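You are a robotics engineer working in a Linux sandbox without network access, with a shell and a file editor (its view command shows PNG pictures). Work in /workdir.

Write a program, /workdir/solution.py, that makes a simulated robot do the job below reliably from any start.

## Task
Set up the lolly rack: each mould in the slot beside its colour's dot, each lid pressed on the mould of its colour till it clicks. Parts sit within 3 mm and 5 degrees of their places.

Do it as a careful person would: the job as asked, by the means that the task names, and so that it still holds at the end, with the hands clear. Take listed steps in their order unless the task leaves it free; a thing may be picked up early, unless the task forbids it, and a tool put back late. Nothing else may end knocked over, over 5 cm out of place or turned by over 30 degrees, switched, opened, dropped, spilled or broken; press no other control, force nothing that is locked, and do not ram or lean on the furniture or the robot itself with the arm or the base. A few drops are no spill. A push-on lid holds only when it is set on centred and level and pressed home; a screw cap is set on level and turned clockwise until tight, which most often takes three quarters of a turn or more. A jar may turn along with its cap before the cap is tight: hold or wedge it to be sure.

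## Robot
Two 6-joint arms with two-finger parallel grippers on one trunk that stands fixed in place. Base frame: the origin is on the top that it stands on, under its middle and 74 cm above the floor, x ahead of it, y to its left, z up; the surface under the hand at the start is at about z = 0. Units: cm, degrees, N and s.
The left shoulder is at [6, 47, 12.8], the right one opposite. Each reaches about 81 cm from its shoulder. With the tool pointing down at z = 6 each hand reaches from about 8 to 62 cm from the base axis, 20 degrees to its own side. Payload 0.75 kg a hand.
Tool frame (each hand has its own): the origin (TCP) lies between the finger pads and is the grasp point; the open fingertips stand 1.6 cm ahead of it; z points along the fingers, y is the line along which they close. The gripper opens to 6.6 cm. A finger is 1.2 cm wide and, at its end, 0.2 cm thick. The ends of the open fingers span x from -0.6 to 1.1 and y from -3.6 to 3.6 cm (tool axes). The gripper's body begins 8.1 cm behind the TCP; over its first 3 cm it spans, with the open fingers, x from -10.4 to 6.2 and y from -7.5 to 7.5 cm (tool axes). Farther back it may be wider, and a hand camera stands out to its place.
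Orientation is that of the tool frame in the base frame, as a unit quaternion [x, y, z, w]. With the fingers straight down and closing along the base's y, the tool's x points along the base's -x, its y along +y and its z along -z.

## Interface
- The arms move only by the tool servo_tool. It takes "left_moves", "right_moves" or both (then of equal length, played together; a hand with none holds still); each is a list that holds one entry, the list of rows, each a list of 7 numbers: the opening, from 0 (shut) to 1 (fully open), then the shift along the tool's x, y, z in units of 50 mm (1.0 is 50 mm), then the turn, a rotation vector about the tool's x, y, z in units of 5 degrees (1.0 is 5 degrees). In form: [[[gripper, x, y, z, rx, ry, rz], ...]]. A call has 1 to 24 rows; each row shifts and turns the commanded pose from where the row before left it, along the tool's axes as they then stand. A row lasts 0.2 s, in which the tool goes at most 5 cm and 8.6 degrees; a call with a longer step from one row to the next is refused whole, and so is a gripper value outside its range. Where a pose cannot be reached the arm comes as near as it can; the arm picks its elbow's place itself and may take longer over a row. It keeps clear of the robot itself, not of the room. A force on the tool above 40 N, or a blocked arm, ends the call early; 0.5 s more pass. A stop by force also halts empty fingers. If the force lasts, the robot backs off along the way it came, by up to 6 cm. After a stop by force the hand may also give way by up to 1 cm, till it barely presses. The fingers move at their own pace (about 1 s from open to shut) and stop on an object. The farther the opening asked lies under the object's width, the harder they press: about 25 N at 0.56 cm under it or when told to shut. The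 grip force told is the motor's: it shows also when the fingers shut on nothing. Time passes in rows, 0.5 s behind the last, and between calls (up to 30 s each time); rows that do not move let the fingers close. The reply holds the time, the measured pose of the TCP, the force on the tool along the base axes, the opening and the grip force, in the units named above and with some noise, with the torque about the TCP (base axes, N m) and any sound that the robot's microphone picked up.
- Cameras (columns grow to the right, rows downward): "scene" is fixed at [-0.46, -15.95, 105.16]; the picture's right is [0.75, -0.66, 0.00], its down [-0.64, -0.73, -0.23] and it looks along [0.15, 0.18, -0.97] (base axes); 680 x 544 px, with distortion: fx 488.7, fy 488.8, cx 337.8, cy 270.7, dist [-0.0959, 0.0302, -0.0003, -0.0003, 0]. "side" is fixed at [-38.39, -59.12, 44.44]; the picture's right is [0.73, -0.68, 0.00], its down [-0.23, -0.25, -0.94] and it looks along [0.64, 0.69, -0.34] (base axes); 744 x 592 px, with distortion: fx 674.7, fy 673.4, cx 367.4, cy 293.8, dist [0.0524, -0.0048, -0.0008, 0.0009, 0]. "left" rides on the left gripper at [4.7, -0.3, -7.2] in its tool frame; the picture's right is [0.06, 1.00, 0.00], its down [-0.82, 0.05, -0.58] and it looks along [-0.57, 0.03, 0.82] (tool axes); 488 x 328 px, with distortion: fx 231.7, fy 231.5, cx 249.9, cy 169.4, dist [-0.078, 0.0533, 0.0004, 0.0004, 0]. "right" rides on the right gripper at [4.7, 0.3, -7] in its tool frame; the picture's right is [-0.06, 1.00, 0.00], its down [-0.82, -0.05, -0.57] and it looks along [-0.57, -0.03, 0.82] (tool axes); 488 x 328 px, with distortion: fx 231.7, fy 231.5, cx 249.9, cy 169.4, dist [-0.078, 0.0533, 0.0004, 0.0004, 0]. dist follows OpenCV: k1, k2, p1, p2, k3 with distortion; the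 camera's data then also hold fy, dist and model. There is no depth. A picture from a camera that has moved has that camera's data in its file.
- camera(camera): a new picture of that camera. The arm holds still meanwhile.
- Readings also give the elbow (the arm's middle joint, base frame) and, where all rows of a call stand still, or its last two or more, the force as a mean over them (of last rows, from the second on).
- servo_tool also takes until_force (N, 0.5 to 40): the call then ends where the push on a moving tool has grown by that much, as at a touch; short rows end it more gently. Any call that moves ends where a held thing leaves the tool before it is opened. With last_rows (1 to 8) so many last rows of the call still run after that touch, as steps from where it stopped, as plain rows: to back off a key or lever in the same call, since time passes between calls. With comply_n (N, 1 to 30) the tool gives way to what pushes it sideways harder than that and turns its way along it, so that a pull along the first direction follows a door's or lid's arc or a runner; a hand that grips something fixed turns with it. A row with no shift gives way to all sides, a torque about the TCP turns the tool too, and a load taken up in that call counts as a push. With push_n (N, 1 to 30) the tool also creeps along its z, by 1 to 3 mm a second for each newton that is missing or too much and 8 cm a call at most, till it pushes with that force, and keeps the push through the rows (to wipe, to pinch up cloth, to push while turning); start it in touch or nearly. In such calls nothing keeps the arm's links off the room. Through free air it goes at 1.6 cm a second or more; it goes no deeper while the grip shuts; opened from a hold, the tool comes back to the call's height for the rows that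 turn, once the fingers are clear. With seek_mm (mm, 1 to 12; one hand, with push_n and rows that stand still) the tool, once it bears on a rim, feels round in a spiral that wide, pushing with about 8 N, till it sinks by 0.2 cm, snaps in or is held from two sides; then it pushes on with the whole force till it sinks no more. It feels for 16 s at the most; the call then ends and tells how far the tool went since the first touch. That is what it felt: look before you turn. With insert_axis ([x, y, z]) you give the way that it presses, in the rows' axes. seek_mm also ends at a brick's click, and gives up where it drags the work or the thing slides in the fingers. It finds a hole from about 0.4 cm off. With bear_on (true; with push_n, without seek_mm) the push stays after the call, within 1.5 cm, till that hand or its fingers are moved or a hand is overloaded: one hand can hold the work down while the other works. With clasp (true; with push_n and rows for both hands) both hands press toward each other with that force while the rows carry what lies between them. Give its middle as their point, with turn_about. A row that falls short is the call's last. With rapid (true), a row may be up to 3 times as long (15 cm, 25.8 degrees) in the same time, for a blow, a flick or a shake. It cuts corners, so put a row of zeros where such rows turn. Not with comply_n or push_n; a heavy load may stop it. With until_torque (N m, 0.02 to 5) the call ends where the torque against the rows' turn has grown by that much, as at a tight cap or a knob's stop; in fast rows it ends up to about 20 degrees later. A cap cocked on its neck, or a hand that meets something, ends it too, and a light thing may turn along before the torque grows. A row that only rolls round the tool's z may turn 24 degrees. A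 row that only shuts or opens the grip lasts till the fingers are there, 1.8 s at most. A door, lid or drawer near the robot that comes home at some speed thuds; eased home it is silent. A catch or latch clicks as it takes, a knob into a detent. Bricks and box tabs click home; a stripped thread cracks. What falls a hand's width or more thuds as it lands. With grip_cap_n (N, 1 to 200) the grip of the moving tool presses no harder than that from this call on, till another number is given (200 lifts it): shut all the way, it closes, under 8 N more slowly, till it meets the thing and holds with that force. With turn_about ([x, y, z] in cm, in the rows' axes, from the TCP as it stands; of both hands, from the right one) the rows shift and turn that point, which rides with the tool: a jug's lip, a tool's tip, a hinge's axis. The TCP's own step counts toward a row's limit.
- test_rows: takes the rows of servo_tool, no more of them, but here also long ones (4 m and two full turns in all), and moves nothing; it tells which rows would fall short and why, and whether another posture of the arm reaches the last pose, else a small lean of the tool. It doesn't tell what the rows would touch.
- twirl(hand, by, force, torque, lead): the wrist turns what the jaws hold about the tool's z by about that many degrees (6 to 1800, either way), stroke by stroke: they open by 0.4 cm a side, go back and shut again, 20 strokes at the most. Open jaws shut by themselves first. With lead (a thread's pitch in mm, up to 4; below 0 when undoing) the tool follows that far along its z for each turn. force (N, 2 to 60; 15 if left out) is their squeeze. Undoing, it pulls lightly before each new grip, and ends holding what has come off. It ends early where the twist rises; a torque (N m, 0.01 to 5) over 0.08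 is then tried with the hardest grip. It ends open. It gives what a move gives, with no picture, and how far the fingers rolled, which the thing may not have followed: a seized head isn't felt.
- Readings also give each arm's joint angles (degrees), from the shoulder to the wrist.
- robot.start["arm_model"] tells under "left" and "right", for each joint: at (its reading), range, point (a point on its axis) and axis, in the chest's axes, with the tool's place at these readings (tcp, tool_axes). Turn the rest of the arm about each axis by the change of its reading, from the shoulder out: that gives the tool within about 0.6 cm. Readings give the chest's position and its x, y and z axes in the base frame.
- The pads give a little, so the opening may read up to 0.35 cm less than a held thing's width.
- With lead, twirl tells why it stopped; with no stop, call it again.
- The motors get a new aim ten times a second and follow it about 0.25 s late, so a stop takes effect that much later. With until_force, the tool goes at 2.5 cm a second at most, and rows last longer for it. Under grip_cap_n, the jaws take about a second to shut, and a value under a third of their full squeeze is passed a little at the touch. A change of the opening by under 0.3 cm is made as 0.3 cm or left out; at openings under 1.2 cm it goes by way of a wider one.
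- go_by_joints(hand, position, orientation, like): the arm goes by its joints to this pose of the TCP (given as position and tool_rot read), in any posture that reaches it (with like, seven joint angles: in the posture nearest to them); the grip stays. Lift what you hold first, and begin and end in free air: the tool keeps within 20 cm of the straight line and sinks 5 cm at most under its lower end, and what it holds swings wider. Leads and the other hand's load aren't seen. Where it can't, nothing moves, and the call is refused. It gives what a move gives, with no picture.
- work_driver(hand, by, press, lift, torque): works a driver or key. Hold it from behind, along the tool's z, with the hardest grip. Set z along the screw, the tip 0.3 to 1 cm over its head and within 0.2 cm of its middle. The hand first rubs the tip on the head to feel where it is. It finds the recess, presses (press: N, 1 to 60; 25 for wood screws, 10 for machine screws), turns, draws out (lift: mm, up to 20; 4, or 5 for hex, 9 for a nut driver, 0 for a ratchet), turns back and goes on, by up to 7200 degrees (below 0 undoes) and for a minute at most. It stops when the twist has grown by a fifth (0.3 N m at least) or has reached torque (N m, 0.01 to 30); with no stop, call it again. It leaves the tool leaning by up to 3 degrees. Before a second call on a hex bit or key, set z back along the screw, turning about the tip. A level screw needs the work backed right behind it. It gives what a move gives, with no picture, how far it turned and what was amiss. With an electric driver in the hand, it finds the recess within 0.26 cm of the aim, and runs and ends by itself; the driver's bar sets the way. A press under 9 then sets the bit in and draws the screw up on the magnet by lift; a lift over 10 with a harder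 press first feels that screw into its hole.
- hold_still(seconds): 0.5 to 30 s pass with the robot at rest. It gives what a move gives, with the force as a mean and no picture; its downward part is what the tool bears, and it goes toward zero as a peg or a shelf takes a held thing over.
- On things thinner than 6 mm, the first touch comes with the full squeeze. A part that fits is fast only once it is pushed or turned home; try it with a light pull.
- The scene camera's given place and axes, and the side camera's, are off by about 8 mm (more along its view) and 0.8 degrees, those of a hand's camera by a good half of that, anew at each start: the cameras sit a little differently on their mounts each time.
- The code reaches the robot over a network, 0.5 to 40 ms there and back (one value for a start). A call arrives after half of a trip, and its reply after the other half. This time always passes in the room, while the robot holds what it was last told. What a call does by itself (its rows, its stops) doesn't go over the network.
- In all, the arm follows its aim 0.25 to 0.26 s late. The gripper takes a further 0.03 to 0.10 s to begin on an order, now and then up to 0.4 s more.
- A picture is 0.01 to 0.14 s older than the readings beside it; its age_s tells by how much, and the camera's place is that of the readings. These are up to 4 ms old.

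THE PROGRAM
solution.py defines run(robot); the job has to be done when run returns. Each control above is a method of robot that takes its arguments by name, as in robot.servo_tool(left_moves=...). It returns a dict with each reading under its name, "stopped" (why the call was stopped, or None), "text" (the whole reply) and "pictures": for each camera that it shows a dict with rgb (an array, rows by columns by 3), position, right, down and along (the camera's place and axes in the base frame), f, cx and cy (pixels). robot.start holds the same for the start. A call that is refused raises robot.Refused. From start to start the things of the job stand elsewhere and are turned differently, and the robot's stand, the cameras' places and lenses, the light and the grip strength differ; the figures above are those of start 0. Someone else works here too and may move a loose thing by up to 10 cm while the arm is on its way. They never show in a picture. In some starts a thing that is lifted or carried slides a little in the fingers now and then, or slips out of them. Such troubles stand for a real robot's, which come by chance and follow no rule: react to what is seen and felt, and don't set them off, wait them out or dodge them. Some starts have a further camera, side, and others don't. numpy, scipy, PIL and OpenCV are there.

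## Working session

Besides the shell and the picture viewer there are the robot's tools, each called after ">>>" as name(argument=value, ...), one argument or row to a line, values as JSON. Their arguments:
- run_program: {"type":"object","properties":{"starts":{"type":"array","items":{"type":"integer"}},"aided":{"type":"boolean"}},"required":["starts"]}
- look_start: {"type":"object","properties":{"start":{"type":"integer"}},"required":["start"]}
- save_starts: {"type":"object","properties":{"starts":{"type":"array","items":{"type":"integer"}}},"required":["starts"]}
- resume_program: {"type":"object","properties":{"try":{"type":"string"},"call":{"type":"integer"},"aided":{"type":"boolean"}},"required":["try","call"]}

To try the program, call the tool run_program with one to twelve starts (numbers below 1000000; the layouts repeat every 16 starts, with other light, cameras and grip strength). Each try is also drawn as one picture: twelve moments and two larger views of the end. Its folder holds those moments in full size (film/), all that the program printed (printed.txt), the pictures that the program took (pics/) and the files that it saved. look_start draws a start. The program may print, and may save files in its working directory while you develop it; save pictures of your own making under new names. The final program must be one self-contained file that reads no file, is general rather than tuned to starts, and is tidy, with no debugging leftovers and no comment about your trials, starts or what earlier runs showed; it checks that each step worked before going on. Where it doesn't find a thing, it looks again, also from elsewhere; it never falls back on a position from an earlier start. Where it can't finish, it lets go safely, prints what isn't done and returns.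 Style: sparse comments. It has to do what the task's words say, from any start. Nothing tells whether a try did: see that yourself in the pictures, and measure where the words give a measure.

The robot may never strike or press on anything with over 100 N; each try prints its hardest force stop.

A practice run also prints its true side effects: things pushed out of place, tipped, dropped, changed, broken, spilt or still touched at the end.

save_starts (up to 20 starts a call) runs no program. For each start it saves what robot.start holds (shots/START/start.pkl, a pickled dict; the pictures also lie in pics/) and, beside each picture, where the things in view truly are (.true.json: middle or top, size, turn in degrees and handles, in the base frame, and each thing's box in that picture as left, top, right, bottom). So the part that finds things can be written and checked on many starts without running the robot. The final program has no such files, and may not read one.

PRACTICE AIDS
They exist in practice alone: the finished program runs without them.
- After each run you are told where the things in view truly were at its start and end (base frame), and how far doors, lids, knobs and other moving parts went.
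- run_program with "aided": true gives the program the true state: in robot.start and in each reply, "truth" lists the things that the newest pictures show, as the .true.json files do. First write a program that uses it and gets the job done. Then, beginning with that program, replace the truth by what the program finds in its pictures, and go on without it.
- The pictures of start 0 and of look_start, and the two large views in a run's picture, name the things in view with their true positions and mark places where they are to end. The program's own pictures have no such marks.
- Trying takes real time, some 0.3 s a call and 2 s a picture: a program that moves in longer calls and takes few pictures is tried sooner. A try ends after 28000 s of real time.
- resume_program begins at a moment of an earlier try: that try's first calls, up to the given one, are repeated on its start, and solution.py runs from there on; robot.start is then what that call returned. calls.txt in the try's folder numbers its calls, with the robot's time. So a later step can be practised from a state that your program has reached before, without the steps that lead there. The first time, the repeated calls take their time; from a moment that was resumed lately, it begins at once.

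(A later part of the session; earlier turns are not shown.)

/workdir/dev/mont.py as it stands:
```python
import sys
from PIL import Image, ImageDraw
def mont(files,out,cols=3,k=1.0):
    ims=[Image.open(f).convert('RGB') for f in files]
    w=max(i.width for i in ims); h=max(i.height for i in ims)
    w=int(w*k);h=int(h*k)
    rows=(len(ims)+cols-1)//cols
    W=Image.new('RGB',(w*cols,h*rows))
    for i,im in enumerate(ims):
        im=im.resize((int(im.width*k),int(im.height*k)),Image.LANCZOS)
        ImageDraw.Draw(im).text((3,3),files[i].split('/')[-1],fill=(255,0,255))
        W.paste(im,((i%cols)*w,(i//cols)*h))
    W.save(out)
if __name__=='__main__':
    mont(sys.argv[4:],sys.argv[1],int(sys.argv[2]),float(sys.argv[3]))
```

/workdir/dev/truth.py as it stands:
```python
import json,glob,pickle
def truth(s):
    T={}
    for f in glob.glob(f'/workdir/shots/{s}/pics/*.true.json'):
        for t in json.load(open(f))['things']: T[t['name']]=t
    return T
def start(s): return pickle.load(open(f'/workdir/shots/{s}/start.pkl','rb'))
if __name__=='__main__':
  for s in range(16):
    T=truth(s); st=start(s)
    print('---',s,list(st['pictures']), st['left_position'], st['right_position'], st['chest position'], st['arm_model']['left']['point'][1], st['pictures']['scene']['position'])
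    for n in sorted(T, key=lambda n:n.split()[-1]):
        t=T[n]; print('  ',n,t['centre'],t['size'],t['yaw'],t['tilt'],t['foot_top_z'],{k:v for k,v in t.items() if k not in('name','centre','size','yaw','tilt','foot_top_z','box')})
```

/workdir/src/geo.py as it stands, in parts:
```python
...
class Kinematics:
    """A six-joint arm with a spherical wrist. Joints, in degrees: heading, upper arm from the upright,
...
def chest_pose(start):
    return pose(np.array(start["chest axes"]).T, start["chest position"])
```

>>> run_program(
  starts=[3],
  aided=true,
)

```text
start 3: the program ran to its end; ended at 185 s after 152 calls; force stops 0; side effects: none; picture: runs/010_start3/film.png
truly, at the start (base frame, cm): lolly rack middle [24.0, 5.9, 4.1], turned -103.0 degrees; red mould middle [28.3, 36.0, 4.4], turned -100.0 degrees; yellow mould middle [31.1, 24.1, 4.4], turned -26.0 degrees; green mould middle [22.5, 25.4, 4.4], turned -98.0 degrees; blue mould middle [20.2, 34.2, 4.4], turned 100.0 degrees; red lid middle [15.8, -26.1, 6.8], turned -89.0 degrees; yellow lid middle [18.9, -11.9, 1.8], turned 107.0 degrees; green lid middle [29.7, -20.4, 1.8], turned -108.0 degrees; blue lid middle [9.8, -26.2, 6.8], turned -89.0 degrees; leaflet middle [50.3, 9.1, 13.3], turned -81.0 degrees; lid holder middle [12.8, -26.1, 3.4], turned -89.0 degrees
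truly, at the end (base frame, cm): lolly rack middle [24.0, 5.9, 4.1], turned -103.0 degrees; red mould middle [28.3, 36.0, 4.4], turned -100.0 degrees; yellow mould middle [31.1, 24.1, 4.4], turned -26.0 degrees; green mould middle [22.5, 25.4, 4.4], turned -98.0 degrees; blue mould middle [20.2, 34.2, 4.4], turned 100.0 degrees; red lid middle [15.8, -26.1, 6.8], turned -89.0 degrees; yellow lid middle [18.9, -11.9, 1.8], turned 107.0 degrees; green lid middle [29.7, -20.4, 1.8], turned -108.0 degrees; blue lid middle [9.8, -26.2, 6.8], turned -89.0 degrees; leaflet middle [50.3, 9.1, 13.3], turned -81.0 degrees; lid holder middle [12.8, -26.1, 3.4], turned -89.0 degrees
t_ft_force: [-0.9, 3.1, -1.1] | left_wrist_torque: [-0.04, 0.03, -0.08] | left_grip_width: 3.0 | left_grip_force: 0.1
  go left [0.02 0.05 0.  ] [ 0.04 -0.25  0.08] None
4 clock: 172.3 | left_position: [25.77, -1.87, 28.33] | left_tool_rot: [0.561, 0.592, -0.397, 0.422] | left_ft_force: [-1.2, 2.3, -1.3] | left_wrist_torque: [-0.02, 0.02, -0.1] | left_grip_width: 3.0 | left_grip_force: 0.0
  go left [ 0.01 -0.04  0.06] [ 0.05 -0.32  0.03] None
3 clock: 173.1 | left_position: [25.76, -2.97, 28.41] | left_tool_rot: [0.561, 0.591, -0.397, 0.422] | left_ft_force: [-1.5, 3.0, -1.4] | left_wrist_torque: [-0.05, 0.02, -0.08] | left_grip_width: 3.0 | left_grip_force: 0.1
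  go left [-0.11 -0.18 -0.07] [-0.07 -0.11 -0.5 ] None
  go right [-0.09 -0.15 -0.05] [-0.25 -0.07  0.14] None
  go left [ 0.    0.02 -0.05] [-0.16 -0.07 -0.08] None
12 clock: 179.2 | left_position: [25.25, 5.48, 28.72] | left_tool_rot: [0.639, 0.653, -0.281, 0.295] | left_ft_force: [-2.1, 2.5, -1.4] | left_wrist_torque: [-0.02, -0.03, 0.05] | left_grip_width: 3.0 | left_grip_force: 0.1
  go left [0.2  0.03 0.06] [-0.16 -0.15  0.12] None
8 clock: 180.2 | left_position: [25.37, 1.46, 28.88] | left_tool_rot: [0.638, 0.653, -0.282, 0.295] | left_ft_force: [-1.4, 3.5, -1.3] | left_wrist_torque: [0.08, 0.02, -0.01] | left_grip_width: 3.0 | left_grip_force: 0.0
  go left [ 0.1   0.12 -0.07] [ 0.17  0.08 -0.1 ] None
6 clock: 180.9 | left_position: [25.22, -0.47, 28.77] | left_tool_rot: [0.64, 0.653, -0.283, 0.291] | left_ft_force: [-1.4, 3.2, -1.5] | left_wrist_torque: [-0.07, 0.0, 0.06] | left_grip_width: 3.0 | left_grip_force: 0.1
  go left [ 0.04  0.15 -0.04] [ 0.1   0.19 -0.18] None
4 clock: 181.7 | left_position: [25.12, -2.45, 28.82] | left_tool_rot: [0.64, 0.652, -0.285, 0.29] | left_ft_force: [-1.5, 2.5, -1.3] | left_wrist_torque: [0.07, 0.04, -0.04] | left_grip_width: 3.0 | left_grip_force: 0.1
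  go left [ 0.12 -0.05  0.09] [-0.23 -0.17 -0.  ] None
3 clock: 182.5 | left_position: [25.18, -3.65, 28.97] | left_tool_rot: [0.639, 0.651, -0.285, 0.294] | left_ft_force: [-1.3, 3.8, -2.6] | left_wrist_torque: [-0.08, -0.01, 0.02] | left_grip_width: 3.0 | left_grip_force: 0.0
  go left [ 0.    0.05 -0.05] [ 0.49 -0.16 -0.22] None
2 clock: 183.4 | left_position: [25.03, -4.57, 28.83] | left_tool_rot: [0.642, 0.651, -0.282, 0.289] | left_ft_force: [-1.1, 3.4, -2.4] | left_wrist_torque: [-0.01, 0.02, 0.03] | left_grip_width: 3.0 | left_grip_force: 0.1
  go left [-0.4  -0.05 -0.06] [ 0.18  0.12 -0.37] None
```

```bash
cd /workdir; sed -n '33,115p' runs/010_start3/printed.txt | cut -c1-200; ls runs/010_start3/pics | tail -14; cat > dev/k1.py <<'E'
from dv import *
rows=pickle.load(open('runs/010_start3/rows.pkl','rb'))
E=[];Tq=[];Ld=[]
for c,r,(T,pts,ax),F,M,load in rows:
    tau=-(np.cross(ax,(T[:3,3]-pts)/100)@F+ax@np.array(M)); E.append(c-r); Tq.append(tau); Ld.append(load)
E=np.array(E);Tq=np.array(Tq);Ld=np.array(Ld)
for j in range(6):
    A=np.c_[Tq[:,j],Ld[:,j],np.ones(len(E))]; x=np.linalg.lstsq(A,E[:,j],rcond=None)[0]; print(j,x,'K Nm/rad',57.3/x[0],'rms',np.std(A@x-E[:,j]),Tq[:,j].min(),Tq[:,j].max())
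E
python3 dev/k1.py;  python3 dev/mont.py dev/a.png 3 0.9 $(ls runs/010_start3/pics/*.png | tail -6)
```

```text
  go right [ 0.09 -0.18 -0.12] [-0.01  0.1   0.11] None
0 [ 0.19 -0.9  -0.17 -0.25 -0.13  0.23] [ 0.49  0.27 -0.18] [-0.01 -0.01 -0.16  0.    0.   -0.  ]
1 [ 0.17 -0.62 -0.   -0.19 -0.47  0.15] [-0.32  0.31  0.49] [ 0.03  0.01 -0.17  0.    0.   -0.  ]
2 [ 0.2  -0.29  0.08 -0.23 -0.37  0.21] [ 0.29 -0.26  1.5 ] [ 0.17  0.06 -0.19  0.01 -0.01 -0.  ]
3 [ 0.23 -0.21  0.17 -0.31 -0.39  0.41] [0.94 0.61 2.08] [ 0.23  0.1  -0.35  0.01 -0.01  0.  ]
4 [ 0.18 -0.21  0.11 -0.31 -0.34  0.37] [0.76 0.1  1.72] [ 0.2   0.12 -0.62  0.01 -0.01  0.  ]
5 [ 0.2  -0.08  0.22 -0.31 -0.58  0.38] [-1.   -1.52 10.83] [ 0.22  0.12 -0.75  0.01 -0.01  0.  ]
6 [ 0.2   0.22  0.36 -0.3  -1.01  0.37] [-3.63 -2.26 18.39] [ 0.22  0.12 -0.76  0.01 -0.01  0.  ]
7 [ 0.16  0.59  0.38 -0.24 -1.31  0.29] [-7.4  -4.21 25.65] [ 0.21  0.12 -0.77  0.01 -0.01  0.  ]
  go right [-0.07  0.06 -0.16] [0.26 0.28 0.33] None
  go right [ 0.06 -0.06 -0.16] [ 0.26  0.4  -0.06] None
0 [ 0.05 -0.56  0.02  0.8  -0.48 -0.91] [0.56 0.25 0.68] [ 0.09  0.03  0.02 -0.   -0.   -0.  ]
1 [ 0.08 -0.15  0.09  0.56 -0.38 -0.64] [0.12 0.12 2.01] [ 0.23  0.1   0.08  0.   -0.01 -0.  ]
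2 [ 0.11 -0.02  0.17  0.62 -0.45 -0.65] [0.93 0.17 1.82] [ 0.28  0.11 -0.06  0.   -0.01 -0.  ]
3 [ 0.03 -0.18  0.16  0.67 -0.27 -0.76] [1.2  0.16 1.93] [ 0.28  0.16 -0.39  0.01 -0.01 -0.  ]
4 [-0.04  0.08  0.11  0.85 -0.26 -0.88] [-4.01 -1.53 13.88] [ 0.28  0.19 -0.5   0.01 -0.02  0.  ]
5 [ 0.04  0.57  0.02  0.48 -0.42 -0.46] [-8.91 -5.28 21.52] [ 0.27  0.19 -0.51  0.01 -0.02  0.  ]
6 [ 0.13  1.02  0.04  0.26 -0.79 -0.21] [-17.17 -10.31  31.82] [ 0.27  0.19 -0.52  0.01 -0.02  0.  ]
  go right [ 0.05  0.   -0.01] [ 0.04 -0.07  0.22] None
  go right [-0.2  -0.03  0.07] [ 0.36  0.11 -0.15] None
0 [ 0.21 -1.12 -0.22 -0.25 -0.09  0.19] [1.12 0.45 0.43] [ 0.07 -0.01 -0.08  0.   -0.   -0.  ]
1 [ 0.18 -0.81 -0.18 -0.27  0.07  0.32] [0.39 0.18 0.49] [ 0.17  0.08 -0.14  0.01 -0.01 -0.  ]
2 [ 0.17 -0.54 -0.15 -0.21  0.19  0.32] [1.35 0.67 0.96] [ 0.27  0.13 -0.23  0.01 -0.01  0.  ]
3 [ 0.15 -0.26 -0.09 -0.22  0.03  0.47] [0.1  0.13 1.26] [ 0.29  0.16 -0.27  0.01 -0.02  0.  ]
4 [ 0.12 -0.3   0.05 -0.24 -0.07  0.47] [0.71 0.57 1.43] [ 0.32  0.2  -0.49  0.01 -0.02  0.  ]
5 [ 0.16 -0.36  0.12 -0.23 -0.08  0.51] [0.62 0.31 1.73] [ 0.36  0.19 -0.75  0.01 -0.02  0.  ]
6 [ 0.11 -0.07  0.14 -0.18 -0.31  0.48] [-0.02  1.16  8.98] [ 0.35  0.2  -0.79  0.01 -0.02  0.  ]
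7 [ 0.1   0.2   0.27 -0.22 -0.7   0.57] [-1.91  0.7  15.13] [ 0.35  0.21 -0.8   0.01 -0.02  0.  ]
8 [ 0.01  0.48  0.34 -0.11 -1.07  0.49] [-4.08  0.74 21.73] [ 0.34  0.21 -0.81  0.01 -0.02  0.  ]
9 [ 0.04  0.83  0.38 -0.2  -1.35  0.76] [-6.03 -0.43 25.99] [ 0.34  0.21 -0.81  0.01 -0.02  0.01]
10 [ 0.05  1.31  0.22 -0.21 -1.32  0.91] [-6.03  0.19 29.56] [ 0.34  0.21 -0.82  0.01 -0.02  0.01]
  go right [-0.02 -0.24  0.04] [-0.07  0.39 -0.14] None
  go left [-0.08 -0.15 -0.15] [-0.06  0.31  0.18] None
0 [ 0.08 -0.52 -0.13  0.04 -0.05  0.01] [-0.16 -0.05  1.26] [ 0.16 -0.02  0.03  0.   -0.01  0.  ]
1 [ 0.17 -0.15 -0.15 -0.   -0.07  0.06] [ 0.31 -0.18  1.34] [ 0.21 -0.08 -0.   -0.   -0.01  0.  ]
2 [ 0.21 -0.18 -0.05  0.06 -0.14  0.01] [ 0.16 -0.2   1.64] [ 0.25 -0.1  -0.23 -0.   -0.01  0.  ]
3 [ 0.15 -0.19  0.08  0.2  -0.21 -0.19] [0.76 0.   1.55] [ 0.31 -0.09 -0.44 -0.   -0.01  0.  ]
4 [ 0.31  0.12  0.04 -0.07 -0.46  0.22] [-4.72 -0.44 10.98] [ 0.32 -0.09 -0.5   0.   -0.02  0.  ]
5 [ 0.34  0.53  0.05  0.21 -0.74 -0.13] [-11.63  -0.95  19.  ] [ 0.31 -0.09 -0.52  0.   -0.02  0.  ]
6 [ 0.36  0.95  0.07  0.52 -0.99 -0.63] [-17.63  -2.24  29.42] [ 0.32 -0.09 -0.54  0.   -0.02  0.  ]
  go left [-0.15  0.09 -0.14] [ 0.18 -0.36  0.03] None
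  go right [-0.2   0.04 -0.04] [0.21 0.29 0.21] None
  go left [-0.05  0.13 -0.16] [0.37 0.   0.06] None
12 clock: 169.9 | left_position: [25.73, 6.21, 28.08] | left_tool_rot: [0.562, 0.594, -0.395, 0.419] | left_ft_force: [0.6, 0.1, 0.8] | left_wrist_torque: [-0.03, 0.01, -0.03] | left_grip_width: 3.0 |
  go left [-0.05 -0.02  0.19] [-0.06 -0.29 -0.08] None
8 clock: 170.8 | left_position: [25.72, 2.07, 28.46] | left_tool_rot: [0.562, 0.591, -0.397, 0.422] | left_ft_force: [-0.7, 2.4, 0.0] | left_wrist_torque: [0.02, 0.02, -0.07] | left_grip_width: 3.0 | 
  go left [-0.17 -0.    0.06] [-0.17 -0.34  0.03] None
6 clock: 171.6 | left_position: [25.6, 0.09, 28.34] | left_tool_rot: [0.561, 0.591, -0.397, 0.423] | left_ft_force: [-0.9, 3.1, -1.1] | left_wrist_torque: [-0.04, 0.03, -0.08] | left_grip_width: 3.0 |
  go left [0.02 0.05 0.  ] [ 0.04 -0.25  0.08] None
4 clock: 172.3 | left_position: [25.77, -1.87, 28.33] | left_tool_rot: [0.561, 0.592, -0.397, 0.422] | left_ft_force: [-1.2, 2.3, -1.3] | left_wrist_torque: [-0.02, 0.02, -0.1] | left_grip_width: 3.0 
  go left [ 0.01 -0.04  0.06] [ 0.05 -0.32  0.03] None
3 clock: 173.1 | left_position: [25.76, -2.97, 28.41] | left_tool_rot: [0.561, 0.591, -0.397, 0.422] | left_ft_force: [-1.5, 3.0, -1.4] | left_wrist_torque: [-0.05, 0.02, -0.08] | left_grip_width: 3.0
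  go left [-0.11 -0.18 -0.07] [-0.07 -0.11 -0.5 ] None
  go right [-0.09 -0.15 -0.05] [-0.25 -0.07  0.14] None
  go left [ 0.    0.02 -0.05] [-0.16 -0.07 -0.08] None
12 clock: 179.2 | left_position: [25.25, 5.48, 28.72] | left_tool_rot: [0.639, 0.653, -0.281, 0.295] | left_ft_force: [-2.1, 2.5, -1.4] | left_wrist_torque: [-0.02, -0.03, 0.05] | left_grip_width: 3.0
  go left [0.2  0.03 0.06] [-0.16 -0.15  0.12] None
8 clock: 180.2 | left_position: [25.37, 1.46, 28.88] | left_tool_rot: [0.638, 0.653, -0.282, 0.295] | left_ft_force: [-1.4, 3.5, -1.3] | left_wrist_torque: [0.08, 0.02, -0.01] | left_grip_width: 3.0 |
  go left [ 0.1   0.12 -0.07] [ 0.17  0.08 -0.1 ] None
6 clock: 180.9 | left_position: [25.22, -0.47, 28.77] | left_tool_rot: [0.64, 0.653, -0.283, 0.291] | left_ft_force: [-1.4, 3.2, -1.5] | left_wrist_torque: [-0.07, 0.0, 0.06] | left_grip_width: 3.0 | 
  go left [ 0.04  0.15 -0.04] [ 0.1   0.19 -0.18] None
4 clock: 181.7 | left_position: [25.12, -2.45, 28.82] | left_tool_rot: [0.64, 0.652, -0.285, 0.29] | left_ft_force: [-1.5, 2.5, -1.3] | left_wrist_torque: [0.07, 0.04, -0.04] | left_grip_width: 3.0 | 
  go left [ 0.12 -0.05  0.09] [-0.23 -0.17 -0.  ] None
3 clock: 182.5 | left_position: [25.18, -3.65, 28.97] | left_tool_rot: [0.639, 0.651, -0.285, 0.294] | left_ft_force: [-1.3, 3.8, -2.6] | left_wrist_torque: [-0.08, -0.01, 0.02] | left_grip_width: 3.0
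  go left [ 0.    0.05 -0.05] [ 0.49 -0.16 -0.22] None
2 clock: 183.4 | left_position: [25.03, -4.57, 28.83] | left_tool_rot: [0.642, 0.651, -0.282, 0.289] | left_ft_force: [-1.1, 3.4, -2.4] | left_wrist_torque: [-0.01, 0.02, 0.03] | left_grip_width: 3.0 
  go left [-0.4  -0.05 -0.06] [ 0.18  0.12 -0.37] None
040_right.json
040_right.png
162_scene.json
162_scene.png
163_left.json
163_left.png
164_right.json
164_right.png
176_scene.json
176_scene.png
177_left.json
177_left.png
178_right.json
178_right.png
0 [0.13 0.   0.14] K Nm/rad 440.2122042024266 rms 0.06542166142952752 -0.9490922199999998 1.7065578799999985
1 [ 0.17 -1.7   0.99] K Nm/rad 347.19834994702575 rms 0.19745937507783207 -0.08167552135920042 9.496672116470288
2 [ 0.15  0.81 -0.54] K Nm/rad 385.3816305316027 rms 0.09889927928422108 -0.04272631289564447 3.3554202511357034
3 [ 0.27 -3.69  0.01] K Nm/rad 214.61140399804745 rms 0.32514024883796194 -0.12963153041027128 0.25807913334524507
4 [ 0.48 -1.78 -0.19] K Nm/rad 120.44402223947563 rms 0.12745439774324457 -2.8417033311298256 0.23403974141036502
5 [1.68 0.   0.06] K Nm/rad 34.207861330854975 rms 0.47221388202713366 -0.045431060249370485 0.10059474772146036
```

View /workdir/dev/a.png

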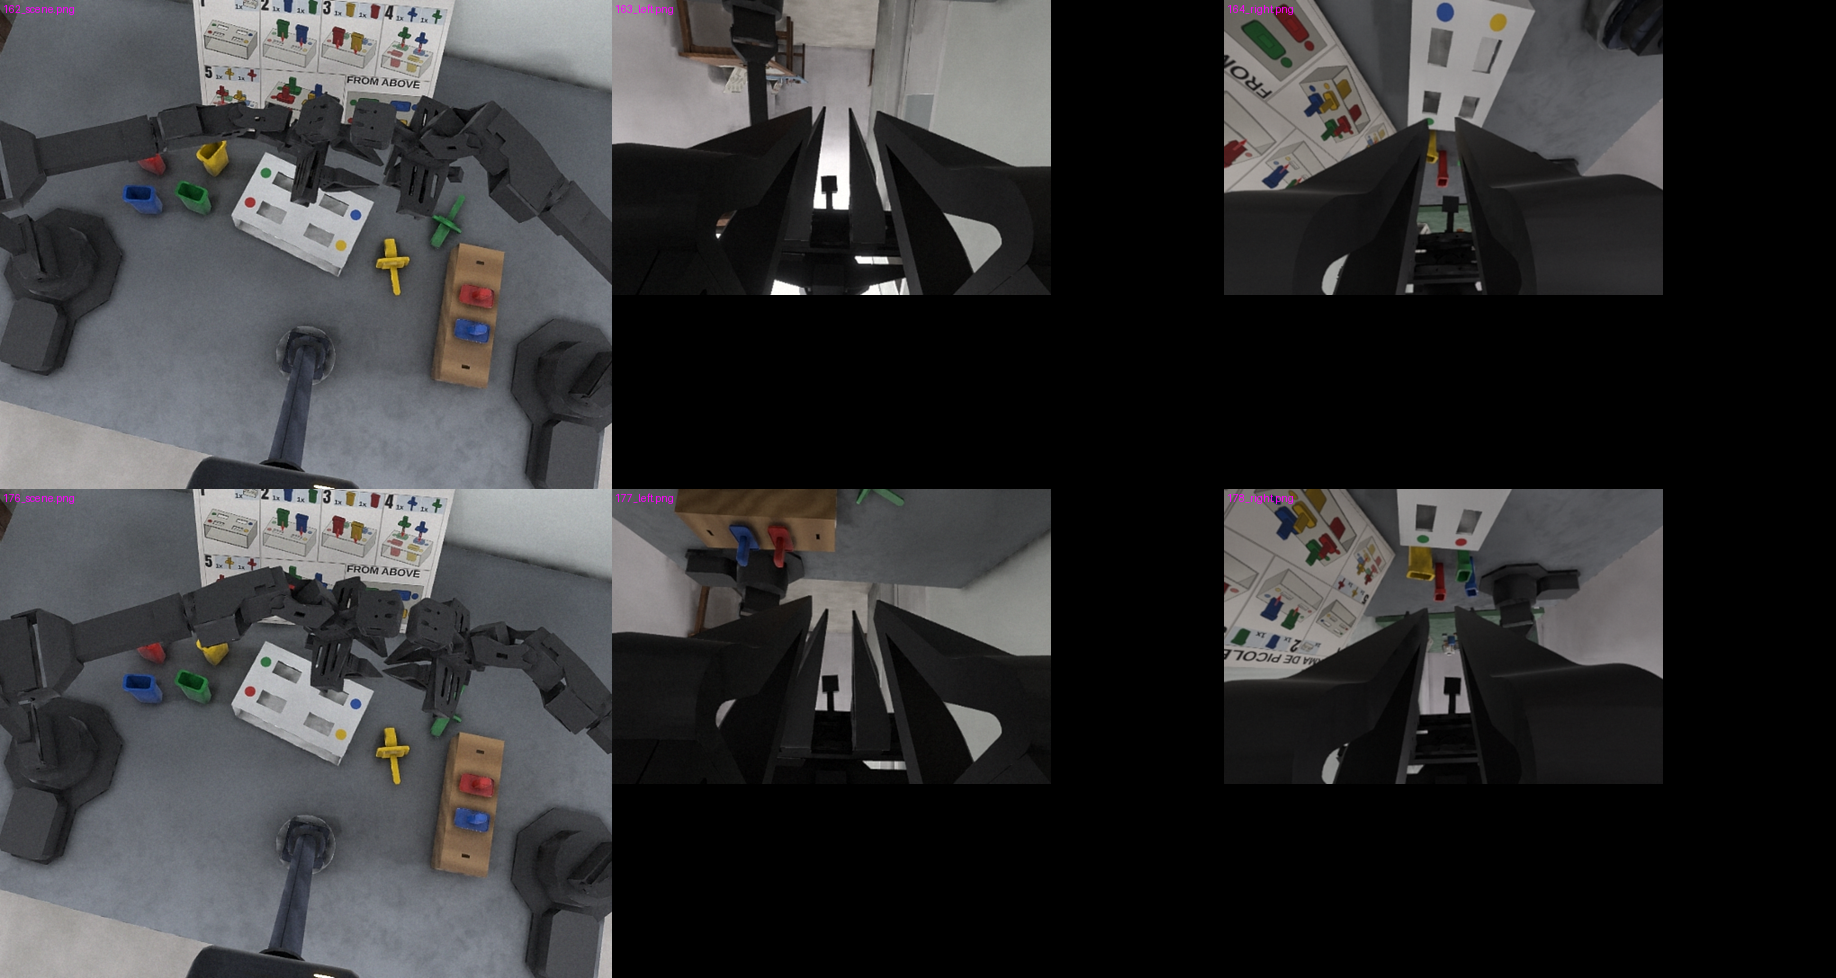

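```bash
cd /workdir; cp -r src src_old; python3 - <<'E'
import sys; sys.path[:0]=['src','dev']
from dv import *
from truth import *
for s in (0,3,8,13):
    st=start(s); k=Kinematics(st['arm_model']['left'],chest_pose(st)); print(k.limits.ravel(),k.shoulder,k.upper,k.fore,k.hand, st['arm_model']['left']['range'], list(st.keys()))
for s in range(16):
    T=truth(s); print(s,'rack',T['lolly rack']['centre'][:2],T['lolly rack']['yaw'],'leaf',T['leaflet']['centre'],T['leaflet']['yaw'],T['leaflet']['size'],'hold',T['lid holder']['centre'][:2],T['lid holder']['yaw'])
    print('    ',[(n[0],t['centre'],t['yaw'],t['tilt']) for n,t in T.items() if n.endswith(' lid')])
E
python3 dev/mont.py dev/a.png 3 0.85 $(ls shots/{0,3,8,17,19,22}/pics/*side.png 2>/dev/null)
```

```text
[-135.    135.    -92.78   81.22    6.    166.76 -140.    140.     14.    126.   -175.    175.  ] [ 6.   47.02 12.81] 30.584463478700684 29.996070333096437 19.971131665526816 [[-175.0, 175.0], [-104.0, 70.0], [0.0, 0.0], [2.0, 178.0], [-175.0, 175.0], [-105.0, 126.0], [-175.0, 175.0]] ['stopped', 'text', 'clock', 'left_position', 'left_tool_rot', 'left_ft_force', 'left_wrist_torque', 'left_grip_width', 'left_grip_force', 'left_joint angles', 'left_elbow', 'right_position', 'right_tool_rot', 'right_ft_force', 'right_wrist_torque', 'right_grip_width', 'right_grip_force', 'right_joint angles', 'right_elbow', 'chest position', 'chest axes', 'pictures', 'arm_model']
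[-135.    135.    -92.77   81.23    6.    166.76 -140.    140.     14.    126.   -175.    175.  ] [ 6.03 47.   12.8 ] 30.58445523759186 29.998688902070175 19.981451398792828 [[-175.0, 175.0], [-104.0, 70.0], [0.0, 0.0], [2.0, 178.0], [-175.0, 175.0], [-105.0, 126.0], [-175.0, 175.0]] ['stopped', 'text', 'clock', 'left_position', 'left_tool_rot', 'left_ft_force', 'left_wrist_torque', 'left_grip_width', 'left_grip_force', 'left_joint angles', 'left_elbow', 'right_position', 'right_tool_rot', 'right_ft_force', 'right_wrist_torque', 'right_grip_width', 'right_grip_force', 'right_joint angles', 'right_elbow', 'chest position', 'chest axes', 'pictures', 'arm_model']
[-135.    135.    -92.76   81.24    6.    166.75 -140.    140.     14.    126.   -175.    175.  ] [ 6.   47.02 12.79] 30.5848426613731 29.997323808781214 19.97148216839121 [[-175.0, 175.0], [-104.0, 70.0], [0.0, 0.0], [2.0, 178.0], [-175.0, 175.0], [-105.0, 126.0], [-175.0, 175.0]] ['stopped', 'text', 'clock', 'left_position', 'left_tool_rot', 'left_ft_force', 'left_wrist_torque', 'left_grip_width', 'left_grip_force', 'left_joint angles', 'left_elbow', 'right_position', 'right_tool_rot', 'right_ft_force', 'right_wrist_torque', 'right_grip_width', 'right_grip_force', 'right_joint angles', 'right_elbow', 'chest position', 'chest axes', 'pictures', 'arm_model']
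[-135.    135.    -92.78   81.22    6.    166.78 -140.    140.     14.    126.   -175.    175.  ] [ 6.01 47.02 12.8 ] 30.587255724599615 29.999195559434124 19.971642396223302 [[-175.0, 175.0], [-104.0, 70.0], [0.0, 0.0], [2.0, 178.0], [-175.0, 175.0], [-105.0, 126.0], [-175.0, 175.0]] ['stopped', 'text', 'clock', 'left_position', 'left_tool_rot', 'left_ft_force', 'left_wrist_torque', 'left_grip_width', 'left_grip_force', 'left_joint angles', 'left_elbow', 'right_position', 'right_tool_rot', 'right_ft_force', 'right_wrist_torque', 'right_grip_width', 'right_grip_force', 'right_joint angles', 'right_elbow', 'chest position', 'chest axes', 'pictures', 'arm_model']
0 rack [30.2, 3.4] 112.0 leaf [61.1, -0.1, 13.3] -94.0 [42.0, 19.3, 26.5] hold [34.4, -33.3] -81.0
     [('r', [37.4, -32.8, 6.8], -81.0, 0), ('y', [19.3, -28.9, 1.8], -50.0, 103), ('g', [41.5, -20.7, 1.8], 96.0, 103), ('b', [30.6, -22.6, 1.8], -57.0, 103)]
1 rack [25.5, -3.8] -13.0 leaf [52.1, 7.0, 13.3] -84.0 [42.0, 19.3, 26.5] hold [39.5, -31.5] -81.0
     [('r', [42.4, -31.0, 6.8], -81.0, 0), ('y', [24.1, -37.7, 1.8], 149.0, 103), ('g', [48.7, -37.8, 1.8], -92.0, 103), ('b', [35.0, -24.6, 1.8], 72.0, 103)]
2 rack [30.3, 4.6] 33.0 leaf [57.0, -4.4, 13.3] -91.0 [42.0, 19.3, 26.5] hold [29.3, -34.6] -91.0
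     [('r', [35.4, -42.6, 1.8], -111.0, 103), ('y', [26.7, -16.3, 1.8], 28.0, 103), ('g', [47.1, -30.6, 1.8], 34.0, 103), ('b', [22.8, -48.3, 1.8], -17.0, 103)]
3 rack [24.0, 5.9] -103.0 leaf [50.3, 9.1, 13.3] -81.0 [42.0, 19.3, 26.5] hold [12.8, -26.1] -89.0
     [('r', [15.8, -26.1, 6.8], -89.0, 0), ('y', [18.9, -11.9, 1.8], 107.0, 103), ('g', [29.7, -20.4, 1.8], -108.0, 103), ('b', [9.8, -26.2, 6.8], -89.0, 0)]
4 rack [32.8, 3.6] -141.0 leaf [59.9, 10.8, 13.3] -90.0 [42.0, 19.3, 26.5] hold [25.7, -25.7] -110.0
     [('r', [35.5, -21.1, 1.8], -137.0, 103), ('y', [13.7, -29.6, 1.8], -142.0, 103), ('g', [41.4, -28.4, 1.8], 170.0, 103), ('b', [26.9, -18.0, 1.8], 55.0, 103)]
5 rack [29.1, -4.2] 112.0 leaf [52.8, -7.4, 13.3] -92.0 [42.0, 19.3, 26.5] hold [27.2, -30.9] -93.0
     [('r', [32.1, -23.4, 1.8], -63.0, 103), ('y', [18.1, -23.0, 1.8], -65.0, 103), ('g', [44.8, -39.9, 1.8], 174.0, 103), ('b', [25.0, -45.1, 1.8], -120.0, 103)]
6 rack [21.0, -6.9] 8.0 leaf [62.8, -4.5, 13.3] -90.0 [42.0, 19.3, 26.5] hold [27.8, -28.7] -78.0
     [('r', [30.2, -35.8, 1.8], -101.0, 103), ('y', [14.3, -20.5, 1.8], -49.0, 103), ('g', [39.7, -33.6, 1.8], -35.0, 103), ('b', [24.7, -19.5, 1.8], 49.0, 103)]
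7 rack [25.5, 6.8] -102.0 leaf [60.3, 8.5, 13.3] -82.0 [42.0, 19.3, 26.5] hold [37.9, -25.9] -82.0
     [('r', [42.6, -16.4, 1.8], -122.0, 103), ('y', [22.9, -18.7, 1.8], 115.0, 103), ('g', [46.5, -7.4, 1.8], -120.0, 103), ('b', [30.7, -19.3, 1.8], 85.0, 103)]Traceback (most recent call last):
  File "<stdin>", line 7, in <module>
KeyError: 'leaflet'
```

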